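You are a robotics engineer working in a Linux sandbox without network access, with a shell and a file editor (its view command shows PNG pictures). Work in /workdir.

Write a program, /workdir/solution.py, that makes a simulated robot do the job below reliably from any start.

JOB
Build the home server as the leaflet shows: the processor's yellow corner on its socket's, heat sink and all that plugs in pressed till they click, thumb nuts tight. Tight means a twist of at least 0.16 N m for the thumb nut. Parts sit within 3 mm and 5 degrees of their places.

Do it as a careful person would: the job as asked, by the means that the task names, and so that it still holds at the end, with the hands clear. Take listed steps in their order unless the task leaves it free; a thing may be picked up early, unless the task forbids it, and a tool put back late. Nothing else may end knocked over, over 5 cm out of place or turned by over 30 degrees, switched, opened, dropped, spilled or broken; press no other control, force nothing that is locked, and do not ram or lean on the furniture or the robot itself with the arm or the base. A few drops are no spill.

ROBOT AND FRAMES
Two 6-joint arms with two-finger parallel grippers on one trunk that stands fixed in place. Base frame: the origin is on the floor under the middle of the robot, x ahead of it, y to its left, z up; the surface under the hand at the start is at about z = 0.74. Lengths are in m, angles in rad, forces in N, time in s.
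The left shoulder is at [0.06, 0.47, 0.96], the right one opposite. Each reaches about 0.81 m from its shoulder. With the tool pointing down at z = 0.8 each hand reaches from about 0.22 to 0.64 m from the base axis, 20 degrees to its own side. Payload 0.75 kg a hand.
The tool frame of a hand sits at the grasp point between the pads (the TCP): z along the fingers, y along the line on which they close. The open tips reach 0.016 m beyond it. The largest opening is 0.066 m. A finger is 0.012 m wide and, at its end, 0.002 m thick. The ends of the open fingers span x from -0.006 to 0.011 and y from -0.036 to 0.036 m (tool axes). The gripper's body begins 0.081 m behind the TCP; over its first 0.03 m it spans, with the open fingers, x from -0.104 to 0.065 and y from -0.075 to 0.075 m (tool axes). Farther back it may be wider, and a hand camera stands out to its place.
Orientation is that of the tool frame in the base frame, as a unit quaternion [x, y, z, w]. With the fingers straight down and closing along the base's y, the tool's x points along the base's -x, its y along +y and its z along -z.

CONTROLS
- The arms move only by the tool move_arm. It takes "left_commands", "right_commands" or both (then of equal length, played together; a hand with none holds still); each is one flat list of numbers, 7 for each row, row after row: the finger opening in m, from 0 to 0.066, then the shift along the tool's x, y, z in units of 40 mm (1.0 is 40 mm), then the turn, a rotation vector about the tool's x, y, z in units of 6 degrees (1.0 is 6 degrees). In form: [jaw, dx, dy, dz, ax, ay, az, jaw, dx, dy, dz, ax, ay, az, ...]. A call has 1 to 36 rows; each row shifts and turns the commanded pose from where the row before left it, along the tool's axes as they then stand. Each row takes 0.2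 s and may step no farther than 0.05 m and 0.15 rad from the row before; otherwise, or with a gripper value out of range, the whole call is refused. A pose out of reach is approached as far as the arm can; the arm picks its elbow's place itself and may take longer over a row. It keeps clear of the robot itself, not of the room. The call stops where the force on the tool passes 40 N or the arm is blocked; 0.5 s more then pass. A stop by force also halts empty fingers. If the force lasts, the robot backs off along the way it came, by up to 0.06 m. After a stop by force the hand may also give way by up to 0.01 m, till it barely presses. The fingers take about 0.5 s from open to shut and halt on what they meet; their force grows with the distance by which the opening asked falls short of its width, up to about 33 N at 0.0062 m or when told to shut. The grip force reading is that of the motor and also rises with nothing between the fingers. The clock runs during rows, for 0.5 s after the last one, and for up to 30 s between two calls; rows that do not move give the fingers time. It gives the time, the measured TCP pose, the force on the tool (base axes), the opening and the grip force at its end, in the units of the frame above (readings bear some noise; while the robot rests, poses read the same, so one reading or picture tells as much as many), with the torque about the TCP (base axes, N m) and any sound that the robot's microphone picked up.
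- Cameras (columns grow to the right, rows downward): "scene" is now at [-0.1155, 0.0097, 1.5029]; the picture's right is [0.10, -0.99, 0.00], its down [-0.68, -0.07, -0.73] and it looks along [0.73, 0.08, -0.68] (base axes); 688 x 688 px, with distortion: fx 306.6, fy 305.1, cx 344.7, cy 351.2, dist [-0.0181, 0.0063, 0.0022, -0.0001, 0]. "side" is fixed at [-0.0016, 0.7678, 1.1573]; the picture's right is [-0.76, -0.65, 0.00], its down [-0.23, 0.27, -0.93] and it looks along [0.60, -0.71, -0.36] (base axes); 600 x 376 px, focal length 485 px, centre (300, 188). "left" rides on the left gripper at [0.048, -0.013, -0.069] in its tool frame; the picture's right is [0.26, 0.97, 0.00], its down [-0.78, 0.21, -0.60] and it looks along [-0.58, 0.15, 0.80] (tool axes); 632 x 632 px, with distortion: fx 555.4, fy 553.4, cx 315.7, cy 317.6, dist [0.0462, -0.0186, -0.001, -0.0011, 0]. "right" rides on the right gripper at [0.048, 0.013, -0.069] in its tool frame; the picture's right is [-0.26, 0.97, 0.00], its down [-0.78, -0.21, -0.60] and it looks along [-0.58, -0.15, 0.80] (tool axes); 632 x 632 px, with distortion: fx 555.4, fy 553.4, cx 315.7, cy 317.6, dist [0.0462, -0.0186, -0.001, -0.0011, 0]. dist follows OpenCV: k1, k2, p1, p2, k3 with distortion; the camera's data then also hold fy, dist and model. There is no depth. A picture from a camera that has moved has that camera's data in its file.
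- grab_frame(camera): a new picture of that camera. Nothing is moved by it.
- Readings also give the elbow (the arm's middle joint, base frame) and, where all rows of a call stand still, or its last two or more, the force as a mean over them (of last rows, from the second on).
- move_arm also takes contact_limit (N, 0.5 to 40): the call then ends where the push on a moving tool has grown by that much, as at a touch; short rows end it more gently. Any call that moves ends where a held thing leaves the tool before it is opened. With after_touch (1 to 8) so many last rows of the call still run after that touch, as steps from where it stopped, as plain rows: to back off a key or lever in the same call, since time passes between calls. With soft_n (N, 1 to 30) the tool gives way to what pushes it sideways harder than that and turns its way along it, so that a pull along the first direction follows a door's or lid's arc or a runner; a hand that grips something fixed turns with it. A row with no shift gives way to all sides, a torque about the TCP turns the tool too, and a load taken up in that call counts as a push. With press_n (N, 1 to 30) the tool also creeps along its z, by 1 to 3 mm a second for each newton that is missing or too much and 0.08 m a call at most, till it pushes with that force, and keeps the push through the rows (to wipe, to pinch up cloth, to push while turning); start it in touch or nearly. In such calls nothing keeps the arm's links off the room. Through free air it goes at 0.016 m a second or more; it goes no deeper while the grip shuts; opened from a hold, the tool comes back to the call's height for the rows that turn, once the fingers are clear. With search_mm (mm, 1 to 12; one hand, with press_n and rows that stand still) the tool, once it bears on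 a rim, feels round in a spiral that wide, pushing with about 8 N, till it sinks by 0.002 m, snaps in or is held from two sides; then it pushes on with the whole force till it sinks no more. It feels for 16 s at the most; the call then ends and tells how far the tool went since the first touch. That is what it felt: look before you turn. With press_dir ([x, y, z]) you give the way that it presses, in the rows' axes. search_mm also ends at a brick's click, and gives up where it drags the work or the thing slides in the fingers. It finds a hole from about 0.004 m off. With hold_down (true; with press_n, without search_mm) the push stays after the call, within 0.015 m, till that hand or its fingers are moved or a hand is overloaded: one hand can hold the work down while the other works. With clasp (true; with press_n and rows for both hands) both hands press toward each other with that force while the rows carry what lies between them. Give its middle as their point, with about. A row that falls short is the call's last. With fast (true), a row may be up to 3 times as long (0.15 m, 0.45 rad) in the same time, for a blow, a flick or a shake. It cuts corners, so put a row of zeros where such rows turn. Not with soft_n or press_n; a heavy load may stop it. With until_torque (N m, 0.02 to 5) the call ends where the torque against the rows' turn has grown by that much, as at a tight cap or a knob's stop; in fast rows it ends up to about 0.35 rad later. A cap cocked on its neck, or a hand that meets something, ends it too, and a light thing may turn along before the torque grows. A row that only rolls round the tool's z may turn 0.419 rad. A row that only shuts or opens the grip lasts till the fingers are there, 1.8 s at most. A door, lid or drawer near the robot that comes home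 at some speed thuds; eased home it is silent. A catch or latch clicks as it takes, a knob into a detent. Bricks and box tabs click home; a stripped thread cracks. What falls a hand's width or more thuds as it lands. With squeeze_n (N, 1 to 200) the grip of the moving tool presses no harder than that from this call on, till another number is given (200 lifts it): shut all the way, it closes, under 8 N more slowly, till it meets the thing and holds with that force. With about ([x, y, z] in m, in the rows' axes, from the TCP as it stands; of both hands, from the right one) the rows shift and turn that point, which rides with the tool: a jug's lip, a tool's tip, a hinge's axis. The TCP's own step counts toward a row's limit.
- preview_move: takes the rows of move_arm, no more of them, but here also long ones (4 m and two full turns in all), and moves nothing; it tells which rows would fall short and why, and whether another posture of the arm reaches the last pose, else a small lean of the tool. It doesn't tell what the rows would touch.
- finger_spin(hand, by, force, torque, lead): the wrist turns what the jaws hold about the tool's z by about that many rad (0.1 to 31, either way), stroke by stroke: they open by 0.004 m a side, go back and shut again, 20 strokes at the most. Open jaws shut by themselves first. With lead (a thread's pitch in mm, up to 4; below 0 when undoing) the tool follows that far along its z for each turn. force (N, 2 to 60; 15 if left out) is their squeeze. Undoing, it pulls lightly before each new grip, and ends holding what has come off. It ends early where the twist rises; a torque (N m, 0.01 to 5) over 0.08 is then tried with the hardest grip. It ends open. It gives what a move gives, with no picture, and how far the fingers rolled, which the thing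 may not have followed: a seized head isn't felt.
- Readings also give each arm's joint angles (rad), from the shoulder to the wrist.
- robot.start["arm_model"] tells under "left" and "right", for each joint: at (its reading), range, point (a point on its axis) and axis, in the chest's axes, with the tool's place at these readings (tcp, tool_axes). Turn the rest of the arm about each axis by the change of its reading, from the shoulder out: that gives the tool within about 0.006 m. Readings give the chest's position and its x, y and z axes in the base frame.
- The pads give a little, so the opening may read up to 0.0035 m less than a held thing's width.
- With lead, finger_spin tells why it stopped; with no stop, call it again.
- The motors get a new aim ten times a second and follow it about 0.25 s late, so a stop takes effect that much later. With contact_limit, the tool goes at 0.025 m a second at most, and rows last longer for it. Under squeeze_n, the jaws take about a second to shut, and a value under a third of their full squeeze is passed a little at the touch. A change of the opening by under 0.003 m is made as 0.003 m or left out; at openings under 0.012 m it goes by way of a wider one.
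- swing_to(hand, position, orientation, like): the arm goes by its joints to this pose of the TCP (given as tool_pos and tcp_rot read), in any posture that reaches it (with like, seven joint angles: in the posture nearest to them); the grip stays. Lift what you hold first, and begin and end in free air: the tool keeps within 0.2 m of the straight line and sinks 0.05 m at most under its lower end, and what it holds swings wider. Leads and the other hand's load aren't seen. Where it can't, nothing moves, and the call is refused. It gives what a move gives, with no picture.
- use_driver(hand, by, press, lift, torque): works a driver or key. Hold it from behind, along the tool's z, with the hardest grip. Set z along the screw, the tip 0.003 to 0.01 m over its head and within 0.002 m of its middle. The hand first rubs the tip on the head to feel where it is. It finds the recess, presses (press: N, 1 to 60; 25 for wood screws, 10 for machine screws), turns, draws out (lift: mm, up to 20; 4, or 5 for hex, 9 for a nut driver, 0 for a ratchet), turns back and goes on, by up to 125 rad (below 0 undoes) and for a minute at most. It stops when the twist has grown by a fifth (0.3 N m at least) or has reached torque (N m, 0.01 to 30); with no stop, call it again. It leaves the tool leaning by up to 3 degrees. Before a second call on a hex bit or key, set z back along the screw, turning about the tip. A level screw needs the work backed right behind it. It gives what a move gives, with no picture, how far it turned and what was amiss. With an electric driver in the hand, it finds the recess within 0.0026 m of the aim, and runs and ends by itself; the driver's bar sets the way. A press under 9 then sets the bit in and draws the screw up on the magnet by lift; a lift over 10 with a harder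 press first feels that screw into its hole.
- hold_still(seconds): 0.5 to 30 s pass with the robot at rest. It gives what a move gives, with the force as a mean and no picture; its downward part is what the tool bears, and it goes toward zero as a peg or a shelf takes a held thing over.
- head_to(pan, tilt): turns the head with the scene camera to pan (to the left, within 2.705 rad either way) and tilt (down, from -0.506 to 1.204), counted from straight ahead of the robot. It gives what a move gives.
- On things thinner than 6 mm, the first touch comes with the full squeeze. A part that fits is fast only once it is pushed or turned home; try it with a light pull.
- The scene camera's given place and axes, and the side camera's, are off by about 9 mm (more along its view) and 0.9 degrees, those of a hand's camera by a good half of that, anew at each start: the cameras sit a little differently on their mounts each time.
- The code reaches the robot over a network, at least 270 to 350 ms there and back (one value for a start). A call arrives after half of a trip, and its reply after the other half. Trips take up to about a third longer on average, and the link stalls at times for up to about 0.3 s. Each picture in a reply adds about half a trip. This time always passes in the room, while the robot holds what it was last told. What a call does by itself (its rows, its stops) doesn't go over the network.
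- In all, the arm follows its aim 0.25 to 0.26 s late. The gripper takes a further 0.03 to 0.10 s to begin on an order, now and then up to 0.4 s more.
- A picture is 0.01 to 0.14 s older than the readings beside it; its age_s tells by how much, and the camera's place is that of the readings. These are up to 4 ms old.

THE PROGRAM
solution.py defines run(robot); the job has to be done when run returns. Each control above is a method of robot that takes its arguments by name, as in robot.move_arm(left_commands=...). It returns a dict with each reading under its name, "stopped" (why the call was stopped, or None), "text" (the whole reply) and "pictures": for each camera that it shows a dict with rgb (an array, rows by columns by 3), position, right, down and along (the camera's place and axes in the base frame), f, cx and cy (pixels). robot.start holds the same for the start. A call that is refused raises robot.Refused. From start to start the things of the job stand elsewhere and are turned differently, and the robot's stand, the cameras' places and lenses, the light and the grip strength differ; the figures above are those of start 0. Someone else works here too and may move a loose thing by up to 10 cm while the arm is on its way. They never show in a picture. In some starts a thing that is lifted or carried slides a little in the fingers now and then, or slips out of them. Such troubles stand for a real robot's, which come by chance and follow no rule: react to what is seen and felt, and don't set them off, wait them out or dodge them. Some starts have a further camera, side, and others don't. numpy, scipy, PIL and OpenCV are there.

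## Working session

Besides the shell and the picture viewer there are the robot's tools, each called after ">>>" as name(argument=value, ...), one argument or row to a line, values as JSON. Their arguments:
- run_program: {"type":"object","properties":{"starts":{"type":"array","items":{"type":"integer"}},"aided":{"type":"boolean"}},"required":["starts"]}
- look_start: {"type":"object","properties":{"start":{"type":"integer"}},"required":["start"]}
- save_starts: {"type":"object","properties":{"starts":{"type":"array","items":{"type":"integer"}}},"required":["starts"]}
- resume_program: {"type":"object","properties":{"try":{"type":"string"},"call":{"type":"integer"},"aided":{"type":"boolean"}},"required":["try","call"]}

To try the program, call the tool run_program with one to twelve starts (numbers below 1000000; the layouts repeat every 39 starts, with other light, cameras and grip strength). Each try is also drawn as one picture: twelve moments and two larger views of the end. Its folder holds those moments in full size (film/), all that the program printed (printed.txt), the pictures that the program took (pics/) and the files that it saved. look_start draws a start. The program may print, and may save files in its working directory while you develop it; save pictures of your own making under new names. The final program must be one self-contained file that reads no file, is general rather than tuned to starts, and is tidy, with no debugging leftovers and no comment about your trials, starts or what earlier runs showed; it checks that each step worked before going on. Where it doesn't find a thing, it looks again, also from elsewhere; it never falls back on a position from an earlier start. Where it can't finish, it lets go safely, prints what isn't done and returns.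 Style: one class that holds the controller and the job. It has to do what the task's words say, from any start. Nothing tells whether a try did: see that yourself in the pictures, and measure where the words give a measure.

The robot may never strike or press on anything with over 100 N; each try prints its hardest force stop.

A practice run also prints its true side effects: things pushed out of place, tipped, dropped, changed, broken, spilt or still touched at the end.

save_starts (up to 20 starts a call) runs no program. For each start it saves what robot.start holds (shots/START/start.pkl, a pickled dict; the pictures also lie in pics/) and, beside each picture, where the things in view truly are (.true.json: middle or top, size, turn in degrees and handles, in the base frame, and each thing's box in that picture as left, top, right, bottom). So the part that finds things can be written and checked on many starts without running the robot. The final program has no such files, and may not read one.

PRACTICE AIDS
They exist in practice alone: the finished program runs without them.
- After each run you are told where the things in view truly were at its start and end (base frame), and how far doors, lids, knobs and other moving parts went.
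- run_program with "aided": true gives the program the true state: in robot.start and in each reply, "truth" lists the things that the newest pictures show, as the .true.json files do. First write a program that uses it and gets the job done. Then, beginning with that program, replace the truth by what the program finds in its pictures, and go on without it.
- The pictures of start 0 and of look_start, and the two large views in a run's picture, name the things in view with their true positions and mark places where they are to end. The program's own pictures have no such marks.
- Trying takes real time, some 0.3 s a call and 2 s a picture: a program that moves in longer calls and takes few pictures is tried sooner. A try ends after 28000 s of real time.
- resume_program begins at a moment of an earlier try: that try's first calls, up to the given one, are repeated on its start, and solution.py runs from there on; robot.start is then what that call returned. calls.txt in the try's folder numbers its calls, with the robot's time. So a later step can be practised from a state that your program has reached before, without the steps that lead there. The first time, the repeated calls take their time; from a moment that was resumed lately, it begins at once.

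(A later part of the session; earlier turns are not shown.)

```bash
cd /workdir && cat src/50_class.py
```

```text
# ---------------------------------------------------------------- the controller and the job

STIFFNESS = np.array([43.0, 265.0, 227.0, 78.0, 37.0, 10.4])
SAG = np.array([0.0, -0.012, -0.006, 0.0, -0.008, 0.0])
SLACK = np.array([0.008, 0.022, 0.016, 0.004, 0.0, 0.008])
STICKY = np.array([True] * 3 + [False] * 3)
LIFTING = np.array([False, True, True, False, False, False])
FICKLE = np.array([0.002, 0.004, 0.004])
STEADY = np.array([0.0006, 0.0008, 0.001, 0.002, 0.002, 0.002])
OPEN, NUT_OPENING = 0.066, 0.037
PINCH = np.array([0.003, 0, 0.008])
TIGHT = 0.21
PLUGS = ("heat sink", "card", "stick")
REACH = {"tube": 0.738, "cover": 0.66, "nut": 0.572}
PLAINLY = {"cover": 0.55, "tube": 0.4, "nut": 0.4, "heat sink": 0.4, "processor": 0.4}


class Trouble(Exception):
    """A step did not work out."""


class ServerBuilder:
    """Keeps a joint estimate of the arms' errors and of all the things' poses, and does the job by it."""

    def __init__(self, robot):
        self.robot = robot
        start = robot.start
        self.chain = {side: chain_of(start["arm_model"][side], np.array(start["chest position"])) for side in SIDES}
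        self.angles, self.gap, self.force = {}, {}, {}
        self.note(start)
        self.trend = {side: np.zeros(6) for side in SIDES}
        self.slack = {side: SLACK.copy() for side in SIDES}
        self.sag = {side: SAG.copy() for side in SIDES}
        self.asked = dict(self.angles)
        self.aim = {side: self.angles[side] + SAG for side in SIDES}
        self.jaw = {side: OPEN for side in SIDES}
        self.held = {side: None for side in SIDES}
        self.mounts = {side: [inv(self.tool_read(side)) @ camera_pose(start["pictures"][side])] for side in SIDES}
        names = [f"{side} {what}" for side in SIDES for what in ("joints", "play", "camera")]
        names += ["scene camera", *SHAPES]
        self.index = {name: slice(6 * k, 6 * k + 6) for k, name in enumerate(names)}
        self.cov = np.zeros((6 * len(names), 6 * len(names)))
        self.value, self.parent = {}, {}
        for side in SIDES:
            self.believe(f"{side} joints", np.zeros(6), np.eye(6) * (1.8 * DEG) ** 2)
            self.believe(f"{side} play", np.zeros(6), np.eye(6) * 0.0006 ** 2)
            self.believe(f"{side} camera", self.mounts[side][0], spread_of((5, 5, 5, 0.6, 0.6, 0.6)), side)
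        self.nested, self.fitted, self.confirmed = set(), set(), set()
        self.cache, self.bound, self.home = {}, {}, {}
        self.stand = skin(STAND, 15)
        self.table_edge = None
        self.heard, self.misses = "", 0

    # ------------------------------------------------------------ what is known

    def believe(self, name, value, doubt, parent=None):
        """Starts anew on one entry of the estimate."""
        at = self.index[name]
        self.value[name], self.parent[name] = value, parent
        self.cov[at, :] = self.cov[:, at] = 0
        self.cov[at, at] = doubt

    def loosen(self, name, doubt):
        self.cov[self.index[name], self.index[name]] += doubt

    def true_angles(self, side):
        return self.angles[side] + self.value[f"{side} joints"] + self.value[f"{side} play"]

    def tool_read(self, side):
        return forward(self.chain[side], self.angles[side])

    def where(self, name):
        """The pose of a hand, a camera or a thing in the base frame."""
        if name is None:
            return np.eye(4)
        if name in SIDES:
            return forward(self.chain[name], self.true_angles(name))
        return self.where(self.parent[name]) @ self.value[name]

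    def rates(self, name):
        """How that pose twists, in its own frame, with the estimate's errors."""
        rates = np.zeros((6, len(self.cov)))
        if name in SIDES:
            own = np.kron(np.eye(2), self.where(name)[:3, :3].T) @ jacobian(self.chain[name], self.true_angles(name))
            rates[:, self.index[f"{name} joints"]] = rates[:, self.index[f"{name} play"]] = own
        elif name is not None:
            rates = adjoint(inv(self.value[name])) @ self.rates(self.parent[name])
            rates[:, self.index[name]] += np.eye(6)
        return rates

    def relative(self, name, base):
        pose = inv(self.where(base)) @ self.where(name)
        return pose, self.rates(name) - adjoint(inv(pose)) @ self.rates(base)

    def rests_on(self, name, parent, doubt):
        """Notes that a thing, where it now is, has passed to another support."""
        pose, rates = self.relative(name, parent)
        at, shared = self.index[name], rates @ self.cov
        self.cov[at, :], self.cov[:, at] = shared, shared.T
        self.cov[at, at] = shared @ rates.T + doubt
        self.value[name], self.parent[name] = pose, parent
        self.nested.discard(name)

    def things(self):
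        return [name for name in SHAPES if name in self.value]

    def model(self, name):
        """A thing's edge model, with the parts that sit in their places on it."""
        riders = tuple((part, part in self.fitted) for part in PARTS
                       if part in self.nested and self.parent[part] == name)
        if (name, riders) not in self.cache:
            blocks = list(SHAPES[name])
            for part, fitted in riders:
                blocks += moved(SHAPES[part], PARTS[part]["seat" if fitted else "home"])
            self.cache[name, riders] = solid(blocks, 1.2 if name in PARTS else 2.5)
        return self.cache[name, riders]

    def obstacles(self, ignore=()):
        """Points on all the things that stand about."""
        clouds = [self.stand]
        for name in self.things():
            if name not in ignore and self.parent[name] not in SIDES:
                if name not in self.cache:
                    self.cache[name] = skin(SHAPES[name])
                clouds.append(carry(self.where(name), self.cache[name]))
        return np.concatenate(clouds)

    # ------------------------------------------------------------ looking

    def look(self, camera):
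        pic = dict(self.robot.grab_frame(camera=camera)["pictures"][camera])
        pic["camera"] = f"{camera} camera"
        if camera == "scene":
            if pic["camera"] in self.value:
                self.believe(pic["camera"], self.value[pic["camera"]], spread_of((2, 2, 3, 0.15, 0.15, 0.15)))
            else:
                self.believe(pic["camera"], camera_pose(pic), spread_of((7, 7, 12, 0.8, 0.8, 0.8)))
            return pic
        self.mounts[camera].append(inv(self.tool_read(camera)) @ camera_pose(pic))
        first = self.mounts[camera][0]
        mount = first @ twist(np.median([untwist(inv(first) @ later) for later in self.mounts[camera]], 0))
        self.angles[camera] = self.refined(camera, (camera_pose(pic) @ inv(mount))[:3, 3])
        blur = self.cov[self.index[pic["camera"]], self.index[pic["camera"]]][:3, :3].trace() ** 0.5
        size = 2 * int(7 + 3 * blur / MM) + 1
        pic["hidden"] = cv2.dilate(finger_mask(pic, self.value[pic["camera"]], self.gap[camera]),
                                   cv2.getStructuringElement(cv2.MORPH_ELLIPSE, (size, size)))
        return pic

    def surroundings(self, pic, name):
        """The models of all else that may hide a thing or stand behind it, with their poses in the camera."""
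        camera = inv(self.where(pic["camera"]))
        others = [(self.model(thing), camera @ self.where(thing)) for thing in self.things()
                  if thing not in (name, "clear cover") and thing not in self.nested]
        if name in self.nested:
            self.nested.remove(name)
            others = self.surroundings(pic, name)
            self.nested.add(name)
            return others
        return others + [(solid(hand_blocks(side, self.gap[side])), camera @ self.where(side))
                         for side in SIDES if pic["camera"] != f"{side} camera"]

    def match(self, pic, name, extra=0.0):
        """Fits a thing's model to a picture, starting from the estimate; extra widens the search."""
        pose, rates = self.relative(name, pic["camera"])
        doubt = rates @ self.cov @ rates.T + spread_of((0.12, 0.12, 0.12, 0.04, 0.04, 0.04)) + extra
        found = seek(pic, self.model(name), pose, doubt, self.surroundings(pic, name))
        return {**found, "name": name, "extra": extra, "doubt": doubt, "rates": rates,
                "move": untwist(inv(pose) @ found["pose"])}

    def accept(self, found):
        """Takes a fit into the estimate."""
        self.loosen(found["name"], found["extra"])
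        belief = np.linalg.inv(found["doubt"])
        gain = self.cov @ found["rates"].T @ belief
        left = np.linalg.inv(belief + found["info"])
        self.cov -= gain @ (found["doubt"] - left) @ gain.T
        self.cov = (self.cov + self.cov.T) / 2
        step = gain @ found["move"]
        for name, value in self.value.items():
            part = step[self.index[name]]
            self.value[name] = value @ twist(part) if value.ndim == 2 else value + part

    def see(self, pic, name, widths=(0.0,), least=0.4, enough=0.6):
        """Looks for a thing near where it is thought to be, ever more widely; gives the share of it found, or 0."""
        best = None
        for extra in widths:
            found = self.match(pic, name, extra)
            needed = least if best is None else best["share"] + 0.06 + 4 * norm((found["move"] - best["move"])[:3])
            if found["count"] >= 9 and found["share"] >= needed:
                best = found
                if found["share"] >= enough:
                    break
        if best is None:
            return 0.0
        self.accept(best)
        return best["share"]

    def hunt(self, pic, name, around, radius, least=0.4, swing=np.pi):
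        """Searches a picture for a thing that stands within radius of a pose, turned by up to swing either way."""
        parent, before = self.parent[name], (self.value.get(name), self.cov.copy())
        guesses, step = scan(pic, self.model(name), inv(self.where(pic["camera"])), around, radius,
                             min(swing, np.pi / len(turns_of(name))))
        taken = [self.where(twin)[:2, 3] for twin in self.things() if twin != name and kind_of(twin) == kind_of(name)]
        if name in PARTS:
            points, boxes = self.obstacles(ignore=(name,)), bounds(SHAPES[name])
            guesses = [guess for guess in guesses if room_around(boxes, raised(guess, 0.003), points) > -0.003]
        # The cover lies flat on its rails or, less likely, aslant on the tray's rim.
        stances = [(3, 1, 0) if name in PARTS else (1, 0.05, 0)]
        stances = [(1, 0.3, 0), (5, 4, 0.08)] if name == "clear cover" else stances
        best = {"worth": least}
        for guess, (height, lean, handicap) in itertools.product(guesses, stances):
            if all(norm(guess[:2, 3] - place) > 0.012 for place in taken):
                close = spread_of((step / MM / 2, step / MM / 2, height, lean, lean, 2))
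                self.believe(name, inv(self.where(parent)) @ guess, close, parent)
                found = self.match(pic, name)
                if found["count"] >= 12 and found["share"] - handicap >= best["worth"]:
                    best = {**found, "worth": found["share"] - handicap, "guess": self.value[name], "close": close}
        if "guess" not in best:
            self.value[name], self.cov = before
            if before[0] is None:
                del self.value[name]
            return False
        wide = spread_of((40, 40, 0, 0, 0, 15))
        self.believe(name, best["guess"], best["close"], parent)
        self.accept({**best, "extra": wide, "doubt": best["doubt"] + wide})
        self.nested.discard(name)
        return True

    def mark_agrees(self, pic):
        """Whether the processor's yellow corner shows where the estimate has it; if not, the estimate is turned."""
        name, turns = "processor", [frame(axes=rot("z", k * np.pi / 2)) for k in range(4)]
        pose = self.relative(name, pic["camera"])[0]
        uv = pixels(pic, np.array([[carry(pose @ turn, YELLOW_CORNER) for turn in turns]])).astype(np.float32)
        yellow = cv2.remap(smooth(pic, 1.5), uv, None, cv2.INTER_LINEAR)[0] @ (0.5, 0.5, -1)
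        if yellow.argmax():
            self.believe(name, self.value[name] @ turns[yellow.argmax()], spread_of([1] * 6), self.parent[name])
            self.nested.discard(name)
        return yellow[0] - yellow[1:].max() > 20

    def locate(self, pic, name, least=0.4):
        """Looks for a thing where it was and, if it is not plainly there, wherever it may have been pushed to."""
        plain = 0.38 if name == "chassis" and "clear cover" in self.fitted else 0.5
        share = self.see(pic, name, [spread_of((s, s, 0, 0, 0, s / 3)) for s in (0.5, 4)], least, plain)
        if share > plain:
            return True
        return self.hunt(pic, name, self.where(name), 0.11, max(share + 0.12, plain - 0.05), 30 * DEG) or share > 0

    # ------------------------------------------------------------ moving

    def refined(self, side, place):
        """The joint readings, which are coarse, mended to agree with the tool's place as read."""
        rates = jacobian(self.chain[side], self.angles[side])[:3]
        miss = place - self.tool_read(side)[:3, 3]
        return self.angles[side] + rates.T @ np.linalg.solve(rates @ rates.T + 0.04 ** 2 * np.eye(3), miss)

    def note(self, reply):
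        for side in SIDES:
            self.angles[side] = np.array(reply[f"{side}_joint angles"])[JOINTS]
            self.angles[side] = self.refined(side, np.array(reply[f"{side}_tool_pos"]))
            self.gap[side] = reply[f"{side}_finger_gap"]
            self.force[side] = np.array(reply[f"{side}_force"])

    def call(self, control, **arguments):
        before = dict(self.angles)
        reply = getattr(self.robot, control)(**arguments)
        self.note(reply)
        self.heard += str(reply.get("heard") or "")
        for side in SIDES:
            travel = norm(self.angles[side] - before[side])
            self.believe(f"{side} play", np.zeros(6), np.eye(6) * 0.0006 ** 2)
            self.loosen(f"{side} joints", np.eye(6) * min(travel, 1.0) * 0.0003 ** 2)
        return reply

    def solve(self, side, pose):
        """The readings at which the tool truly is at pose, or None."""
        angles = inverse(self.chain[side], pose)
        return None if angles is None else angles - self.value[f"{side} joints"]

    def play(self, aims, step=0.035, still=1, **options):
        """Leads the arms' commands through lists of joint angles, in rows of at most step (m)."""
        tracks = {side: [self.aim[side]] for side in aims}
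        for stage in zip(*aims.values()):
            count = 1
            for side, aim in zip(aims, stage):
                span = tracks[side][-1] + np.linspace(0, 1, 4)[:, None] * (aim - tracks[side][-1])
                moves = [apart(b, a) for a, b in itertools.pairwise(forward(self.chain[side], q) for q in span)]
                longest = max(max(norm(move[:3]) / step, norm(move[3:]) / min(0.125, 6 * step)) for move in moves)
                count = max(count, int(3 * longest) + 1)
            for side, aim in zip(aims, stage):
                tracks[side] += list(np.linspace(tracks[side][-1], aim, count + 1)[1:])
        rows = {}
        for side, track in tracks.items():
            track += track[-1:] * still
            poses = [forward(self.chain[side], angles) for angles in track]
            rows[side] = [np.r_[self.jaw[side], untwist(inv(a) @ b) / ([0.04] * 3 + [6 * DEG] * 3)]
                          for a, b in itertools.pairwise(poses)]
        total = len(rows[side])
        for first in range(0, total, 36):
            reply = self.call("move_arm", **options, **{f"{side}_commands": np.ravel(part[first:first + 36]).tolist()
                                                        for side, part in rows.items()})
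            for side, track in tracks.items():
                self.aim[side] = track[min(first + 36, total)]
                if reply["stopped"]:
                    self.aim[side] = self.angles[side]
            if reply["stopped"]:
                break
        return reply

    def lead(self, side, angles):
        """By how much the commands must run ahead of the joints; the shoulder rubs more as the arm reaches out."""
        reach = norm((forward(self.chain[side], angles)[:3, 3] - self.chain[side]["point"][1])[:2])
        return self.trend[side] * self.slack[side] / 2 * [1, 0.25 + reach / 0.6, 1, 1, 1, 1]

    def aims_for(self, side, postures):
        """Commands that bring the joints to these readings in turn, in spite of their friction."""
        aims, last = [], np.where(STICKY, self.angles[side], self.asked[side])
        for posture in postures:
            moving = np.abs(posture - last) > STEADY
            self.trend[side] = np.where(moving, np.sign(posture - last), self.trend[side])
            last = np.where(moving | ~STICKY, posture, last)
            aims.append(last + self.sag[side] + self.lead(side, last))
        self.asked[side] = last
        return aims

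    def drive(self, side, path, free=True, **options):
        """Moves an arm through a list of readings; a move that is to be free of any touch teaches sag and friction."""
        before, trend = self.angles[side], self.trend[side]
        stopped = self.play({side: self.aims_for(side, path)}, **options)["stopped"]
        if free and stopped:
            raise Trouble(f"the {side} hand was stopped on its way")
        if free:
            near = norm(self.asked[side] - before) < 0.15
            beyond = (self.angles[side] - self.asked[side]) * self.trend[side]
            turned = near & STICKY & (trend * self.trend[side] < 0)
            self.slack[side] = np.clip(self.slack[side] - 0.6 * turned * beyond, 0, 2.2 * SLACK)
            sag = self.aim[side] - self.angles[side] - self.lead(side, self.angles[side])
            sag = self.sag[side] + np.where(STICKY, 1, 0.4 if near else 0.8) * (sag - self.sag[side])
            self.sag[side] = np.clip(sag, -0.1, 0.1)

    def learn_friction(self, side):
        """Rocks the big joints to and fro in free air."""
        posture = self.angles[side]
        for way in (1, -1, 1, -1):
            self.drive(side, [posture - way * 0.012 * STICKY], still=2)

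    def straight(self, side, goal, start=None):
        """The readings along a straight line to goal, or None."""
        start = self.where(side) if start is None else start
        count = int(max(norm(apart(goal, start)[:3]) / 0.012, norm(apart(goal, start)[3:]) / 0.1)) + 1
        path = [self.solve(side, between(start, goal, k / count)) for k in range(1, count + 1)]
        return None if any(angles is None for angles in path) else path

    def glide(self, side, goal, step=0.015, **options):
        path = self.straight(side, goal)
        if path is None:
            raise Trouble(f"the {side} hand cannot reach that far")
        self.drive(side, path, step=step, **options)

    def posture_for(self, side, goal, point, height=1.0 * MM, lean=0.9 * DEG, caution=1.0):
        """Readings that put a point of the tool at its place in the pose goal, sparing the joints that stick."""
        scale = np.array([0.5 * MM, 0.5 * MM, height, lean, lean, 0.5 * DEG])
        tool = self.where(side)
        miss = apart(goal @ frame(point), tool @ frame(point)) / scale
        rates = adjoint(frame(-tool[:3, :3] @ point)) @ jacobian(self.chain[side], self.true_angles(side))
        rates /= scale[:, None]
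        options = []
        for big in itertools.product((0, 1), repeat=3):
            used = rates * np.r_[big, 1, 1, 1]
            step = np.linalg.solve(used.T @ used + 30 * np.eye(6), used.T @ miss)
            risk = caution * FICKLE * big * np.where(step[:3] * self.trend[side][:3] > 0, 0.35, 1)
            options.append((norm(miss - rates @ step) ** 2 + ((rates[:, :3] * risk) ** 2).sum(), step))
        step = min(options, key=lambda option: option[0])[1]
        room = self.angles[side][2] - STRAIGHTEST_ELBOW + 0.06
        return self.angles[side] + step * min(1, 0.3 / max(norm(step), 1e-6), max(room, 0) / -min(step[2], -1e-6))

    def settle(self, side, goal, point=(0, 0, 0), within=1.0 * MM, height=1.5 * MM, lean=1.3 * DEG):
        """Brings a point of the tool to its place in the pose goal, in free air; tells whether it got near."""
        for caution in (1, 1, 0.4, 0.4, 0.4, None):
            miss = apart(goal @ frame(point), self.where(side) @ frame(point))
            if caution is None or (norm(miss[:2]) < within and abs(miss[2]) < height and norm(miss[3:]) < lean):
                return norm(miss[:2]) < 0.004 and abs(miss[2]) < 0.006
            self.drive(side, [self.posture_for(side, goal, point, height, caution=caution)], step=0.012, still=2)

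    def strain(self, side, point, force):
        """By how much the commands must lead the joints for a point of the tool to push with this force."""
        rates = jacobian(self.chain[side], self.true_angles(side))
        return rates.T @ np.r_[force, np.cross(self.where(side)[:3, :3] @ point, force)] / STIFFNESS

    def bear(self, side, goal, point, forces, guided=False, **options):
        """Leads the tool to goal and has its point push with each force in turn, by winding up the joints."""
        aim = self.aims_for(side, [self.posture_for(side, goal, point, *(2 * MM, 0.2 * DEG)[:2 * guided])])[0]
        aims = [aim + self.strain(side, point, force) for force in forces]
        return self.play({side: aims}, **{"step": 0.012, "still": 2, **options})

    def relax(self, side, lean=0.0):
        """Takes the load off a hand where it is, but for a lean (N) downward."""
        self.trend[side], self.asked[side] = np.zeros(6), self.angles[side]
        self.play({side: [self.angles[side] + self.sag[side] + self.strain(side, np.zeros(3), -lean * UP)]}, step=0.02)

    def set_jaw(self, side, opening, **options):
        self.jaw[side] = float(np.clip(opening, 0, OPEN))
        return self.call("move_arm", **{f"{side}_commands": [self.jaw[side], 0, 0, 0, 0, 0, 0]}, **options)

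    def clearance(self, side, points, gap=None):
        """A function that gives the room round the hand and what it holds, at a pose of the tool."""
        hand = bounds(hand_blocks(side, max(self.gap[side], self.jaw[side]) if gap is None else gap))
        load = self.held[side]
        if load is None:
            return lambda pose: room_around(hand, pose, points)
        boxes, grasp = bounds(SHAPES[load]), self.value[load]
        return lambda pose: min(room_around(hand, pose, points), room_around(boxes, pose @ grasp, points))

    def in_way_of(self, side):
        """Points on all that a hand must keep clear of: the things, the other hand and its load."""
        blocks, load = hand_blocks(other(side), max(self.gap[other(side)], 0.02)), self.held[other(side)]
        clouds = [self.obstacles(), carry(self.where(other(side)), skin(blocks, 15))]
        return np.concatenate(clouds + ([carry(self.where(load), skin(SHAPES[load]))] if load else []))

    def lifted(self, side, pose, height, retreat=0.0):
        """Readings that raise the tool from pose to height, drawn towards its shoulder as need be, then by retreat."""
        inward = self.chain[side]["point"][1] - pose[:3, 3]
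        inward *= [1, 1, 0] / np.hypot(*inward[:2])
        path, drawn = [], 0.0
        for rise in np.arange(height - pose[2, 3], 0, -0.015)[::-1]:
            while drawn < 0.2:
                angles = self.solve(side, shifted(pose, UP * rise + inward * drawn))
                if angles is not None:
                    path.append(angles)
                    break
                drawn += 0.002
        back = self.solve(side, shifted(pose, UP * max(height - pose[2, 3], 0) + inward * (drawn + retreat)))
        return path + [back] if retreat and back is not None else path

    def lift(self, side, by, step=0.015, start=None):
        start = self.where(side) if start is None else start
        self.drive(side, self.lifted(side, start, start[2, 3] + by), step=step)

    def route(self, side, goal, end):
        """The lowest clear way to a pose and its readings, end: how much it cuts into the margins, and its readings."""
        room, start = self.clearance(side, self.in_way_of(side)), self.where(side)
        ends = [(room(pose) - 0.003, pose) for pose in (start, goal)]
        routes = []
        heights = (0, *np.arange(min(start[2, 3], goal[2, 3]) + 0.03, TABLE_Z + 0.4, 0.03))
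        for retreat, height in itertools.product((0, 0.12), heights):
            if retreat and min(risk for risk, _ in routes) < 0.3:
                break
            up, down = self.lifted(side, start, height, retreat), self.lifted(side, goal, height, retreat)[::-1]
            route = up + up[-1:] + down[:1] + down + [end]
            worst = 0.0
            for a, b in itertools.pairwise([self.angles[side], *route]):
                count = int(np.abs((b - a) * [1, 1, 1, 0.5, 0.5, 0.25]).max() / 0.025) + 2
                for angles in np.linspace(a, b, count)[1:]:
                    pose = forward(self.chain[side], angles + self.value[f"{side} joints"])
                    wanted = min(0.028, *(least + 0.4 * norm(apart(pose, near) * [1, 1, 0, 0.1, 0.1, 0.1])
                                          for least, near in ends))
                    worst = max(worst, (wanted - room(pose)) / max(wanted, 0.01))
            routes.append((worst + 0.002 * len(routes), route))
            if worst < 0.1:
                break
        return min(routes, key=lambda option: option[0])

    def travel(self, side, goal, end=None, detour=True):
        """Takes the tool to a pose (or its readings, end) in free air, over or round whatever stands in between."""
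        end = self.solve(side, goal) if end is None else end
        if end is None:
            raise Trouble(f"the {side} hand cannot reach that far")
        if np.abs(end - self.angles[side]).max() < 0.02 and abs(self.gap[side] - self.jaw[side]) < 0.003:
            return
        risk, route = self.route(side, goal, end)
        if risk > 0.5 and detour:
            self.park(side)
            risk, route = self.route(side, goal, end)
        if risk > 0.85:
            raise Trouble(f"the {side} hand has no clear way")
        last = route[-2] if len(route) > 1 else self.angles[side]
        route.insert(-1, end + (last - end) * min(1, 0.03 / max(norm(last - end), 1e-6)))
        self.drive(side, route, step=0.025 if self.held[side] else 0.04, still=2)

    def park(self, side, aside=0.36):
        self.travel(side, frame((0.36, aside if side == "left" else -aside, TABLE_Z + 0.31), DOWN), detour=False)

    def view_of(self, side, target, distance, heading, tilt):
        """The tool's pose at which its camera has target in the clear upper part of its picture."""
        axes = rot("z", heading) @ rot("y", -tilt) @ DOWN
        eye = self.value[f"{side} camera"]
        return frame(target - axes @ carry(eye, np.array([0, -0.28, 0.96]) * distance), axes)

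    def vantage(self, side, target, distance, heading=None, tilt=0.0, weight=2.0):
        """Takes a hand to where its camera sees target, as nearly as asked; weight ranks the tilt over the heading."""
        away = target - self.chain[side]["point"][1]
        heading = np.arctan2(away[1], away[0]) if heading is None else heading
        room = self.clearance(side, self.in_way_of(side), None if self.held[side] else OPEN)
        ways = itertools.product(np.arange(-180, 180, 15) * DEG, np.arange(-10, 51, 10) * DEG, (1, 1.2, 1.45))
        for turn, lean, farther in sorted(ways, key=lambda w: abs(w[0]) + weight * abs(w[1] - tilt) + 2 * w[2]):
            pose = self.view_of(side, target, distance * farther, heading + turn, lean)
            angles = self.solve(side, pose)
            if angles is not None and ease_of(self.chain[side], angles) > 0.15 and room(pose) >= 0.03:
                if not self.held[side] and room(self.where(side)) > 0.01:
                    self.jaw[side] = OPEN
                self.travel(side, pose)
                return True
        return False
```

```bash
cd /workdir && cat src/55_stage.py
```

```text
    # ------------------------------------------------------------ finding the things

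    def overview(self):
        """Finds the chassis and the two trays beside it in a picture from the head; gives that picture."""
        for attempt, (pan, tilt) in enumerate(((0, 0), (0, 0.85), (0.2, 0.7), (-0.2, 0.95))):
            for side in SIDES:
                self.park(side, 0.36 + 0.05 * attempt)
            if attempt:
                self.call("head_to", pan=pan, tilt=tilt)
            for name in ("scene camera", "chassis", *TRAYS):
                self.value.pop(name, None)
                self.parent[name] = None
            pic = self.look("scene")
            if self.hunt(pic, "chassis", lying(0.47, 0, 0), 0.22) and all(
                    self.hunt(pic, tray, lying(0.47, self.where("chassis")[1, 3] + aside, 0), 0.2)
                    for tray, aside in zip(TRAYS, (0.28, -0.28))):
                return pic
        raise Trouble("the chassis and its trays are not in sight")

    def near_edge(self, pic):
        """Where the bright table top begins in front of the robot."""
        ahead, aside = np.arange(0.15, 0.5, 0.002), np.arange(-0.4, 0.4, 0.01)
        points = np.stack(np.broadcast_arrays(ahead[:, None], aside, TABLE_Z), -1)
        uv = pixels(pic, carry(inv(self.where(pic["camera"])), points)).astype(np.float32)
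        blue = np.percentile(cv2.remap(smooth(pic, 1.0), uv, None, cv2.INTER_LINEAR)[..., 2], 70, axis=1)
        return ahead[np.argmax(blue > 0.75 * blue.max())]

    def survey(self):
        """Finds the things and the table's edge, and lets each hand learn its errors by looking at them."""
        self.parent.update({name: part["on"] for name, part in PARTS.items()})
        self.nested = set(PARTS) - {"clear cover"}
        pic = self.overview()
        for name, part in PARTS.items():
            self.believe(name, spot(part["home"]), spread_of((0.4, 0.4, 0.2, 0.2, 0.2, 0.4)), part["on"])
        for side, tray, inward in zip(SIDES, TRAYS, (-DEG, DEG)):
            for distance, heading, tilt in ((0.34, 20, 0), (0.25, -80, 0), (0.25, 110, 0), (0.25, 30, 35)):
                if self.vantage(side, self.where(tray)[:3, 3] + 0.03 * UP, distance, heading * inward, tilt * DEG):
                    self.locate(self.look(side), tray)
            self.find(side, "chassis")
            self.learn_friction(side)
            self.park(side)
        self.find("right", "clear cover")
        self.table_edge = self.near_edge(pic)
        self.home = {name: self.where(name) for name in ("chassis", *TRAYS)}

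    def find(self, side, name):
        """Looks for a thing from above, and from other sides if need be, till it is found."""
        place, support, kind = self.where(name)[:3, 3], self.parent[name], kind_of(name)
        outward = place - self.chain[side]["point"][1]
        distance, least = {"chassis": (0.33, 0.4), "cover": (0.38, 0.62)}.get(kind, (0.27, 0.4))
        doubts = [spread_of((s, s, 0, 0, 0, s / 2)) for s in (0.5, 6)]
        for turn, tilt in ((0, 0), (60, 10), (-60, 10)):
            if self.vantage(side, place + 0.02 * UP, distance, np.arctan2(*outward[1::-1]) + turn * DEG, tilt * DEG):
                pic = self.look(side)
                if support:
                    self.locate(pic, support, 0.3)
                share = self.see(pic, name, doubts, least)
                if share > 0.65 or self.hunt(pic, name, self.where(name), 0.14, max(share + 0.1, 0.5)) or share:
                    return
        raise Trouble(f"the {name} is not to be found")

    # ------------------------------------------------------------ sliding the chassis and the trays

    def holds_on(self, side, name, path, opening):
        """The ways for a hand to hold a thing: how many poses of its path each can follow, a merit, and the grip."""
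        riders = [part for part in PARTS if self.parent[part] == name]
        room, passing = (self.clearance(side, points[points[:, 2] > TABLE_Z + 0.015], opening)
                         for points in (self.obstacles(), self.obstacles(ignore=[name, *riders])))
        options = []
        for grip, cost in handles_of(name):
            eases = []
            for pose in path:
                angles = self.solve(side, pose @ grip)
                if angles is None or ease_of(self.chain[side], angles) < 0.15:
                    break
                eases.append(ease_of(self.chain[side], angles))
            approach = [path[0] @ grip @ frame((0, 0, -back)) for back in (0, 0.025, 0.05)]
            merit = self.merit(side, approach, room) if eases else 0
            if merit > 0:
                count = next((k for k in range(len(eases)) if passing(path[k] @ grip) < 0.004), len(eases))
                options.append((count, merit + min(eases) - cost, grip))
        return options

    def choose_holds(self, sides, name, path, opening):
        """Grips for one hand, or for two that keep apart, and how many poses of the path they can follow."""
        hand = hand_blocks("left", opening)
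        boxes, points = bounds(hand), skin(hand, 15)
        teams = itertools.product(*(self.holds_on(side, name, path, opening) for side in sides))
        for team in sorted(teams, key=lambda team: (-min(hold[0] for hold in team), -sum(hold[1] for hold in team))):
            count, grips = min(hold[0] for hold in team), [hold[2] for hold in team]
            if count < min(3, len(path)):
                break
            spans = [(pose @ grips[0] - pose @ grips[-1])[1, 3] for pose in path[:count]]
            left, right = path[0] @ grips[0], path[0] @ grips[-1]
            if len(sides) == 1 or (min(spans) > 0.1 and room_around(boxes, left, carry(right, points)) >= 0.03):
                return count, dict(zip(sides, grips))
        raise Trouble(f"the {name} cannot be taken hold of")

    def haul(self, sides, path):
        """Leads what the hands hold along a path, learning on the way how hard each must pull; ends at a snag."""
        grips = {side: inv(path[0]) @ self.where(side) for side in sides}
        pulls = {side: np.zeros(3) for side in sides}
        for k, pose in enumerate(path[1:] + path[-1:] * 4, 2):
            postures = {side: self.solve(side, pose @ grips[side]) for side in sides}
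            if any(angles is None for angles in postures.values()):
                return
            aims = {side: [self.aims_for(side, [postures[side]])[0] + self.strain(side, PINCH, pulls[side])]
                    for side in sides}
            if self.play(aims, step=0.007, still=0)["stopped"] or min(self.gap[side] for side in sides) < 0.001:
                return
            misses = {side: (carry(pose @ grips[side], PINCH) - carry(self.where(side), PINCH))[:2] for side in sides}
            worst = max(norm(miss) for miss in misses.values())
            if (k >= len(path) and worst < 0.004) or worst > 0.032:
                return
            for side, miss in misses.items():
                give = jacobian(self.chain[side], self.true_angles(side))[:2]
                more = 0.8 * np.linalg.solve(give / STIFFNESS @ give.T, miss)
                pull = pulls[side][:2] + more * min(1, 6 / max(norm(more), 1))
                pulls[side][:2] = pull * min(1, 20 / max(norm(pull), 1))

    def footing(self, sides):
        """A level frame that goes along with what these hands hold."""
        tools = [self.where(side) for side in sides]
        points = np.array([carry(tool, PINCH) for tool in tools])
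        across = points[0] - points[1] if len(sides) == 2 else tools[0][:3, 1]
        return lying(*points.mean(0)[:2], np.arctan2(across[1], across[0]))

    def shove(self, name, *goals):
        """Slides the chassis with both hands, or a tray with one, by way of these poses."""
        sides = SIDES if name == "chassis" else (SIDES[TRAYS.index(name)],)
        path = [self.where(name)]
        for start, goal in itertools.pairwise((path[0], *goals)):
            span = apart(goal, start)
            count = int((norm(span[:2]) + 0.13 * abs(span[5])) / 0.018) + 1
            path += [between(start, goal, k / count) for k in range(1, count + 1)]
        opening = 0.032 if name == "chassis" else 0.014
        for side in SIDES:
            self.park(side)
        count, grips = self.choose_holds(sides, name, path, opening)
        for side in sides:
            self.reach_for(side, name, grips[side], opening)
        for side in sides:
            self.set_jaw(side, 0)
        before = inv(self.footing(sides)) @ self.where(name)
        self.haul(sides, path[:count])
        for side in sides:
            self.relax(side)
        self.value[name] = self.footing(sides) @ before
        self.loosen(name, spread_of((3, 3, 0, 0, 0, 1.5)))
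        for side in sides:
            self.set_jaw(side, opening)
            self.back_off(side)
        for side in sides[::-1]:
            self.park(side)
        self.locate(self.look("scene"), name, 0.3)

    def slide(self, name, goal, within, turn=np.pi):
        """Shoves a thing till it is within this distance and turn of goal."""
        for _ in range(5):
            miss = apart(goal, self.where(name))
            if norm(miss[:2]) < within and abs(miss[5]) < turn:
                return
            self.shove(name, goal)
        raise Trouble(f"the {name} does not slide into place")

    def make_room(self, low, high):
        """Slides the trays outward till the table is clear from y = low to y = high."""
        for name, sign, limit in zip(TRAYS, (1, -1), (high, low)):
            for _ in range(3):
                tray = self.where(name)
                need = sign * (limit - inner_rim(tray, sign))
                if need < 0.006:
                    break
                way = [shifted(tray, (0, sign * (need + 0.006), 0))]
                if name == "cover tray":
                    self.straighten_cover()
                    if self.home[name][1, 3] - way[0][1, 3] > 0.02:
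                        # Out at the table's end the tray only passes along the front, clear of what stands behind.
                        nearer = (min(0, self.table_edge + 0.1 - tray[0, 3]), 0, 0)
                        way = [shifted(tray, nearer), shifted(way[0], nearer)]
                self.shove(name, *way)

    def make_way(self, name):
        """Slides the parts tray farther out if the chassis leaves the hand no room to take a part from it."""
        if self.parent[name] == "parts tray" and name != "processor":
            if self.choose_grip("left", name, self.where(name))[0] < 0:
                self.make_room(np.inf, self.where("chassis")[1, 3] + 0.17)

    def straighten_cover(self):
        """Lays a cover that hangs over its tray's rim back in the middle."""
        name, home = "clear cover", spot(PARTS["clear cover"]["home"])
        off = untwist(inv(home) @ self.value[name])
        if self.parent[name] == "cover tray" and norm(off[:2]) + 0.1 * abs(wrap(off[5], np.pi)) > 0.018:
            self.park("left")
            self.fetch("right", name, "cover tray", home)
            self.set_down("right", name)

    def spare_reach(self, name, chassis):
        """How much farther off a part's seat could be for its hand, with the chassis at this pose."""
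        kind = kind_of(name)
        place = carry(chassis, np.array(PARTS[name]["seat"]) * MM * (kind in REACH))
        return REACH.get(kind, 0.556) - norm((place - self.chain[hand_for(name)]["point"][1])[:2])

    def work_place(self, names, ahead, margin):
        """The pose for the chassis at which the first of these parts, and most after it, are in reach."""
        def worth(place):
            spares = [self.spare_reach(name, place) for name in names]
            served = len(list(itertools.takewhile(lambda spare: spare >= margin, spares)))
            return served, min(spares[0], margin), -abs(place[1, 3] - self.home["chassis"][1, 3])

        height = self.where("chassis")[2, 3]
        return max((lying(ahead, y, -np.pi / 2, height) for y in np.arange(-0.1, 0.14, 0.003)), key=worth)

    def turn_chassis(self, work):
        """Turns the chassis round, well back from the table's edge and clear of the trays."""
        aside = max(inner_rim(self.where("cover tray"), -1) + 0.158, work[1, 3] - 0.035)
        pivot = (max(0.4, self.table_edge + 0.15), aside, work[2, 3])
        self.make_room(min(work[1, 3] - 0.124, aside - 0.158), max(work[1, 3] + 0.124, aside + 0.158))
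        self.slide("chassis", frame(pivot, self.where("chassis")[:3, :3]), 0.012)
        self.slide("chassis", frame(pivot, work[:3, :3]), 0.03, 15 * DEG)

    def stage(self, names):
        """Stands the chassis square on the table where the first of these parts is in reach."""
        ahead = max(0.365, self.table_edge + 0.1)
        for attempt in range(6):
            chassis = self.where("chassis")
            askew, beyond = abs(wrap(yaw_of(chassis) + np.pi / 2)), chassis[0, 3] - ahead
            if askew < 7 * DEG and -0.015 < beyond < 0.025 and self.spare_reach(names[0], chassis) > 0:
                return
            work = self.work_place(names, ahead, 0.008 + 0.003 * attempt)
            if askew > 22 * DEG:
                self.turn_chassis(work)
            self.make_room(work[1, 3] - 0.124, work[1, 3] + 0.124)
            self.shove("chassis", work)
        raise Trouble("the chassis does not slide into place")

    def tidy_up(self):
        """Slides the trays back to where they stood, with the server between them."""
        astray = [name for name in TRAYS if norm(apart(self.home[name], self.where(name))[:2]) > 0.03]
        rims = [inner_rim(self.home[name], sign) for name, sign in zip(TRAYS, (1, -1))]
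        chassis = self.where("chassis")
        if astray and not rims[1] + 0.11 < chassis[1, 3] < rims[0] - 0.11:
            self.slide("chassis", shifted(chassis, (0, np.mean(rims) - chassis[1, 3], 0)), 0.02)
        for name, sign, rim in zip(TRAYS, (1, -1), rims):
            if name in astray:
                short = max(0, sign * (self.where("chassis")[1, 3] - rim) + 0.124)
                goal, tray = shifted(self.home[name], (0, sign * short, 0)), self.where(name)
                self.shove(name, shifted(goal, (tray[0, 3] - goal[0, 3], 0, 0)), goal)
                self.slide(name, goal, 0.018, 15 * DEG)
```

```bash
cd /workdir && cat src/60_parts.py
```

```text
    # ------------------------------------------------------------ taking a part

    def merit(self, side, poses, room):
        """How well the tool can pass through these poses; below 0 if it cannot."""
        postures = [self.solve(side, pose) for pose in poses]
        if any(angles is None for angles in postures):
            return -9.0
        ease = min(ease_of(self.chain[side], angles) for angles in postures)
        twisted = max(0.1 * abs(angles[3]) + 0.02 * abs(angles[5]) for angles in postures)
        space = min(room(pose) for pose in poses)
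        return min(ease, 0.7) - twisted + min(space, 0.012) / 0.012 if space > 0.002 else space / 0.004 - 1.5

    def choose_grip(self, side, name, place):
        """The best grip for taking a part to place: its merit, the grip, its width, and the place, turned to suit."""
        kind, entry = kind_of(name), PARTS[name]["entry"] * MM
        points = self.obstacles(ignore=(name,))
        if kind == "processor":
            points = points[points[:, 2] > TABLE_Z + 0.027]
        rises = (0.04, entry / 2, entry + 0.024) if kind == "tube" else (0, entry / 2, entry + 0.012)
        start, options = self.where(name), []
        for grip, width, cost in grips_of(name, name in self.nested):
            room = self.clearance(side, points, width + 0.009)
            taking = [(self.merit(side, (pose, raised(pose, 0.03), pose @ frame((0, 0, -0.04))), room), turn)
                      for turn in turns_of(name) for pose in [start @ turn @ grip]]
            putting = [(self.merit(side, [raised(place @ turn @ grip, rise) for rise in rises], room), turn)
                       for turn in turns_of(name)]
            (take, first), (put, second) = (max(ways, key=lambda way: way[0]) for ways in (taking, putting))
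            options.append((min(take, put) + 0.2 * max(take, put) - cost, min(take, put),
                            first @ grip, width, place @ second @ inv(first)))
        return max(options, key=lambda option: option[0])[1:]

    def reach_for(self, side, name, grip, opening):
        """Takes the open fingers round a thing, after a last look at it from just short of there."""
        kind = kind_of(name)
        standoffs = [self.where(name) @ grip @ frame((0, 0, -back)) for back in (0.06, 0.05, 0.04)]
        self.jaw[side] = opening
        self.travel(side, next((pose for pose in standoffs if self.solve(side, pose) is not None), standoffs[-1]))
        pic = self.look(side)
        shares = [self.see(pic, self.parent[name] or name, [spread_of((1.5, 1.5, 0, 0, 0, 0.4))], 0.35)]
        if name in PARTS:
            shares.append(self.see(pic, name, [spread_of((s, s, 0, 0, 0, s)) for s in (0.3, 3)]))
        if shares[-1] < PLAINLY.get(kind, 0) and name not in self.confirmed:
            raise Trouble(f"the {name} is not where it was")
        if name == "processor" and not self.mark_agrees(pic):
            raise Trouble("the processor's yellow corner is not where it was")
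        goal = self.where(name) @ grip
        self.settle(side, goal @ frame((0, 0, -0.032)), within=2 * MM, height=4 * MM)
        fine = kind in (*TRAYS, "processor", "nut")
        self.glide(side, raised(goal, fine * 0.003))
        if not self.settle(side, goal, within=1.5 * MM, height=0.7 * MM if fine else 2 * MM):
            raise Trouble(f"the fingers do not get round the {name}")

    def back_off(self, side, by=0.05):
        """Draws the open fingers straight back."""
        tool = self.where(side)
        path = self.straight(side, tool @ frame((0, 0, -by))) or self.lifted(side, tool, tool[2, 3] + by)
        self.drive(side, path, step=0.015)

    def play_in_hand(self, name, sigmas):
        to_part = adjoint(inv(self.value[name]))
        return to_part @ spread_of(sigmas) @ to_part.T

    def fetch(self, side, name, support, place):
        """Takes hold of a part with a grip that also suits the place on a support that it is bound for."""
        merit, grip, width, goal = self.choose_grip(side, name, self.where(support) @ place)
        if merit < -2:
            raise Trouble(f"the {side} hand has no good grip on the {name}")
        self.bound[name] = support, inv(self.where(support)) @ goal
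        self.reach_for(side, name, grip, width + 0.012)
        self.set_jaw(side, 0)
        if not abs(self.gap[side] - width) < 0.0024:
            self.set_jaw(side, width + 0.012)
            raise Trouble(f"the fingers missed the {name}")
        # The pads centre and square the part, but leave it free to slide between them.
        error = untwist(inv(self.where(side)) @ self.where(name) @ grip) * [1, 0, 1, 0, 1, 0]
        self.believe(name, twist(error) @ inv(grip), 0, side)
        self.loosen(name, self.play_in_hand(name, (0.7, 0.3, 0.7, 0.4, 0.6, 0.6)))
        self.nested.discard(name)
        self.held[side] = name
        if not self.entered(name):
            self.lift(side, 0.045 if kind_of(name) == "tube" else 0.028, step=0.008)
            self.check_hold(side)

    def still_holds(self, side):
        name = self.held[side]
        return self.gap[side] > max(min(PARTS[name]["size"][:2]) * MM * (name != "clear cover") - 0.005, 0.0015)

    def check_hold(self, side):
        if not self.still_holds(side):
            raise Trouble(f"the {self.held[side]} has slipped out of the fingers")

    # ------------------------------------------------------------ putting it in its place

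    def goal_of(self, name):
        support, place = self.bound[name]
        return self.where(support) @ place

    def tool_for(self, name, rise):
        """The tool's pose that has the held part this high over its goal."""
        return raised(self.goal_of(name), rise) @ inv(self.value[name])

    def rise_of(self, name):
        return self.where(name)[2, 3] - self.goal_of(name)[2, 3]

    def overhang(self, name):
        """How far the fingertips reach below a held part."""
        return 0.017 - self.value[name][2, 3]

    def entered(self, name):
        """Whether a part has got into its guides or onto its post."""
        off = carry(inv(self.where("chassis") @ spot(PARTS[name]["seat"])), self.where(name)[:3, 3])
        return norm(off[:2]) < (7 if kind_of(name) == "tube" else 4) * MM and off[2] < (PARTS[name]["entry"] - 2) * MM

    def watch(self, side, name, turn=0):
        """Takes the idle hand to where its camera sees, from the side, how a part goes in."""
        kind, inward = kind_of(name), -1 if side == "left" else 1
        if kind in REACH:
            distance, heading, tilt = {"tube": (0.3, 50, 25), "cover": (0.36, 60, 20), "nut": (0.32, 90, 40)}[kind]
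            target = carry(self.where("chassis"), np.array([*PARTS[name]["seat"][:2], 125]) * MM)
        else:
            distance, heading, tilt = 0.42, 90, 30
            target = self.where("chassis")[:3, 3] + 0.06 * UP
        weight = 0.6 if kind == "tube" else 2
        if not self.vantage(side, target, distance, inward * (heading + turn) * DEG, tilt * DEG, weight):
            raise Trouble(f"the {side} hand finds no place to watch from")

    def hover(self, name):
        """The tool's pose from which a held part is lined up; a nut must not hide its post, and a tube may slide."""
        return self.tool_for(name, (PARTS[name]["entry"] + {"nut": 30, "tube": 26}.get(kind_of(name), 14)) * MM)

    def suit_goal(self, side, name):
        """Turns a held part's goal to suit the way it lies in the fingers; tells whether the hand gets there."""
        support, place = self.bound[name]
        options = []
        for turn in turns_of(name):
            self.bound[name] = support, place @ turn
            poses = [between(self.tool_for(name, 0), self.hover(name), share) for share in
                     ((0.3, 1) if support == "chassis" else (0, 0.3))]
            options.append((self.merit(side, poses, lambda pose: 1), place @ turn))
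        merit, place = max(options, key=lambda option: option[0])
        self.bound[name] = support, place
        return merit > 0

    def carry_over(self, side, name):
        """Brings a held part to just over its seat, with the other hand watching."""
        if kind_of(name) in REACH:
            self.travel(side, self.hover(name))
            self.watch(other(side), name, 75 * (kind_of(name) == "tube"))
        elif norm(apart(self.hover(name), self.where(side))[:2]) > 0.02:
            for over in self.lifted(side, self.hover(name), self.tool_for(name, 0.145)[2, 3])[-1:]:
                self.travel(side, forward(self.chain[side], over + self.value[f"{side} joints"]), over)
        self.check_hold(side)
        if not self.locate(self.look(other(side)), "chassis", 0.3):
            raise Trouble("the chassis is not where it was")
        if norm(apart(self.hover(name), self.where(side))[:3]) > 0.02:
            self.travel(side, self.hover(name))

    def sight(self, side, name):
        """Finds out by eye how a held part lies in the fingers, and where its seat is; gives the share of it seen."""
        kind = kind_of(name)
        eye = side if kind in ("processor", "heat sink", "nut") else other(side)
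        self.check_hold(side)
        for camera in (eye,) if kind == "tube" else dict.fromkeys((side, eye)):
            pic = self.look(camera)
            self.see(pic, "chassis", least=0.33)
        return self.see_in_hand(pic, name)

    def see_in_hand(self, pic, name):
        slides = [self.play_in_hand(name, (s, 0.05, s, 0.05, t, 0.05)) for s, t in ((0.2, 0.2), (3, 3), (8, 5))]
        return self.see(pic, name, slides, enough=0.92)

    def line_up(self, side, name, turns):
        """Puts a held part just over its seat; a tube's end is looked at from two sides."""
        for turn, rise, within in zip(turns, (0.006, 0.003), (1.5 * MM, 0.7 * MM)):
            if kind_of(name) == "tube":
                self.watch(other(side), name, turn)
            if self.sight(side, name) > 0.6 or turn == turns[-1]:
                rise += max(PARTS[name]["entry"] * MM, self.overhang(name))
                near = self.settle(side, self.tool_for(name, rise), self.value[name][:3, 3], within, 2 * MM)
        if not near:
            raise Trouble(f"the {name} cannot be lined up")

    def push(self, side, name, force, wiggle=0.0, by=0.002):
        """Pushes a held part down its way, with a side force of wiggle (N) that goes round, or across, to free it."""
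        angles = np.arange(9) * np.pi * (0.875 if name == "clear cover" else 0.5)
        forces = [np.array([wiggle * np.cos(a), wiggle * np.sin(a), -force]) for a in angles]
        self.bear(side, self.tool_for(name, self.rise_of(name) - by), self.value[name][:3, 3],
                  (forces if wiggle else []) + [-force * UP], guided=kind_of(name) not in ("tube", "nut"))

    def aim_aside(self, name, misses):
        """Moves a part's goal out from its seat along a spiral, the farther the more often it has missed."""
        aside = rot("z", 2.4 * misses)[:, 0] * 0.8 * np.sqrt(max(misses - 1, 0) % 16)
        self.bound[name] = "chassis", frame((PARTS[name]["seat"] + aside) * MM, self.bound[name][1][:3, :3])

    def enter(self, side, name):
        """Lines a held part up and feels it into its guides or onto its post."""
        kind, entry = kind_of(name), PARTS[name]["entry"] * MM
        for turns in ((75, 0), (0, 75), (75, -20), (-20, 95)):
            self.aim_aside(name, self.misses * (kind != "processor"))
            self.line_up(side, name, turns)
            inside = max(entry - 0.003, 0.002, self.overhang(name) + 0.002) + 0.0015 * (kind == "nut")
            self.bear(side, self.tool_for(name, max(entry - 0.004, self.overhang(name))), self.value[name][:3, 3],
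                      [0 * UP], step=0.004)
            # A tube would swivel in the fingers if it were rubbed about on its post.
            for wiggle in (0,) if kind == "tube" else (0, 2):
                if self.rise_of(name) > inside:
                    self.push(side, name, 4, wiggle)
            if kind in PLUGS and inside < self.rise_of(name) < entry - 0.0013:
                self.push(side, name, 9, 2)
            if kind == "tube" and self.rise_of(name) <= inside:
                self.glide(side, self.tool_for(name, entry - 0.015), step=0.008, free=False)
                self.sight(side, name)
            if kind == "nut" and self.rise_of(name) <= inside + 0.0005:
                self.push(side, name, 3, 1.5)
                inside -= 0.001
            within = 0.0012 if self.overhang(name) > 0.002 else 0.0025 if kind == "nut" else 0.004
            if self.rise_of(name) <= inside and norm(apart(self.goal_of(name), self.where(name))[:2]) < within:
                return
            self.misses += 1
            self.draw_out(side, name)
        raise Trouble(f"the {name} does not go in")

    def draw_out(self, side, name):
        """Lifts a held part that has missed its seat, and may have shifted in the fingers, clear of it."""
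        self.relax(side)
        self.lift(side, apart(self.hover(name), self.where(side))[2], step=0.008)
        self.loosen(name, self.play_in_hand(name, (1, 0.3, 1, 0.5, 1.5, 0.5)))

    def press_home(self, side, name):
        """Pushes a held part straight down, ever harder till it clicks, and then once more."""
        for _ in range(4):
            if self.rise_of(name) > 0.009:
                self.push(side, name, 3, by=min(self.rise_of(name) - 0.004, 0.015))
        for force, wiggle in ((10, 0), (18, 0), (25, 0), (25, 3), (31, 0), (31, 0)):
            self.push(side, name, force, wiggle)
            if wiggle and "snap" in self.heard:
                # A part that was jogged out of its catch may have dropped back in unheard.
                self.heard += "snap"
            if self.has_clicked():
                self.push(side, name, min(force + 5, 28))
                return
        if name == "boot stick":
            self.draw_out(side, name)
            raise Trouble(f"the {name} has missed its port")

    def has_clicked(self):
        """Whether a click has been heard, and no pop of a catch letting go since."""
        return self.heard.rfind("snap") > self.heard.rfind("pop")

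    def run_down(self, side, name):
        """Leads a held tube down its post as far as there is room for the hand."""
        hand, points = bounds(hand_blocks(side, self.gap[side] + 0.009)), self.in_way_of(side)
        rise = 0.05
        while rise > 0.006 and self.solve(side, self.tool_for(name, rise - 0.005)) is not None and room_around(
                hand, self.tool_for(name, rise - 0.005), points) > 0.005:
            rise -= 0.005
        self.glide(side, self.tool_for(name, rise), step=0.01, free=False)

    def bed_down(self, side, name):
        """Leads the held cover down its posts and jiggles it till it lies on the tubes."""
        self.push(side, name, 3, by=self.rise_of(name))
        for wiggle in (2, 3, 4):
            if wiggle == 2 or self.rise_of(name) > MM:
                self.push(side, name, 3, wiggle)

    def let_go(self, side, name):
        """Opens the fingers round a part that has got to its goal."""
        support, place = self.bound[name]
        kind = kind_of(name)
        rise = 0 if kind in ("tube", "processor") else max(0.0, self.rise_of(name))
        if kind != "processor":
            self.relax(side, 4 * self.has_clicked())
        self.set_jaw(side, self.gap[side] + {"card": 11, "tube": 11 if support == "chassis" else 24}.get(kind, 9) * MM)
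        self.held[side] = None
        self.believe(name, raised(place, rise), spread_of((1, 1, 2, 1, 1, 1)), support)

    def set_down(self, side, name):
        """Stands a held part on the place that it is bound for, and feels it into its holder if it has one."""
        kind = kind_of(name)
        depth = {"card": 0.019, "stick": 0.0075}.get(kind, 0)
        for _ in range(5):
            self.travel(side, self.tool_for(name, depth + 0.018))
            self.check_hold(side)
            pic = self.look(side)
            self.see(pic, self.bound[name][0], least=0.33)
            if kind != "tube":
                self.see_in_hand(pic, name)
            self.settle(side, self.tool_for(name, depth + 0.005), self.value[name][:3, 3], (1 if depth else 2) * MM)
            if not depth:
                break
            self.push(side, name, 3, 2, by=0.007)
            if self.rise_of(name) < depth - 0.003:
                break
            self.relax(side)
        self.push(side, name, 2, by=self.rise_of(name))
        self.let_go(side, name)
        self.believe(name, self.bound[name][1], spread_of((2, 2, 0.5, 0.3, 0.3, 2)), self.bound[name][0])
        self.lift(side, 0.035)

    def sits(self, camera, name):
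        """Looks whether a part is in its seat; a tube that is on its post drops all the way."""
        pic = self.look(camera)
        self.see(pic, "chassis", least=0.33)
        seen = self.see(pic, name, (0.0, spread_of((2, 2, 3, 3, 3, 3))), 0.33)
        off = untwist(inv(self.goal_of(name)) @ self.where(name)) / UNITS
        if name == "processor":
            return seen > 0 and norm(off) < 1.2 and self.mark_agrees(pic)
        within, height = {"cover": (4.5, 4.5), "tube": (3, 7)}.get(kind_of(name), (2.7, 2.7))
        return seen > 0 and norm(off[:2]) < within and abs(off[2]) < height and norm(off[3:5]) < 4.5

    def put_back(self, side, name):
        """Stands a held part on its tray again; a tube goes beside its peg."""
        self.bound[name] = PARTS[name]["on"], spot(np.add(PARTS[name]["home"], (0, 22 * (kind_of(name) == "tube"), 0)))
        self.suit_goal(side, name)
        self.set_down(side, name)
```

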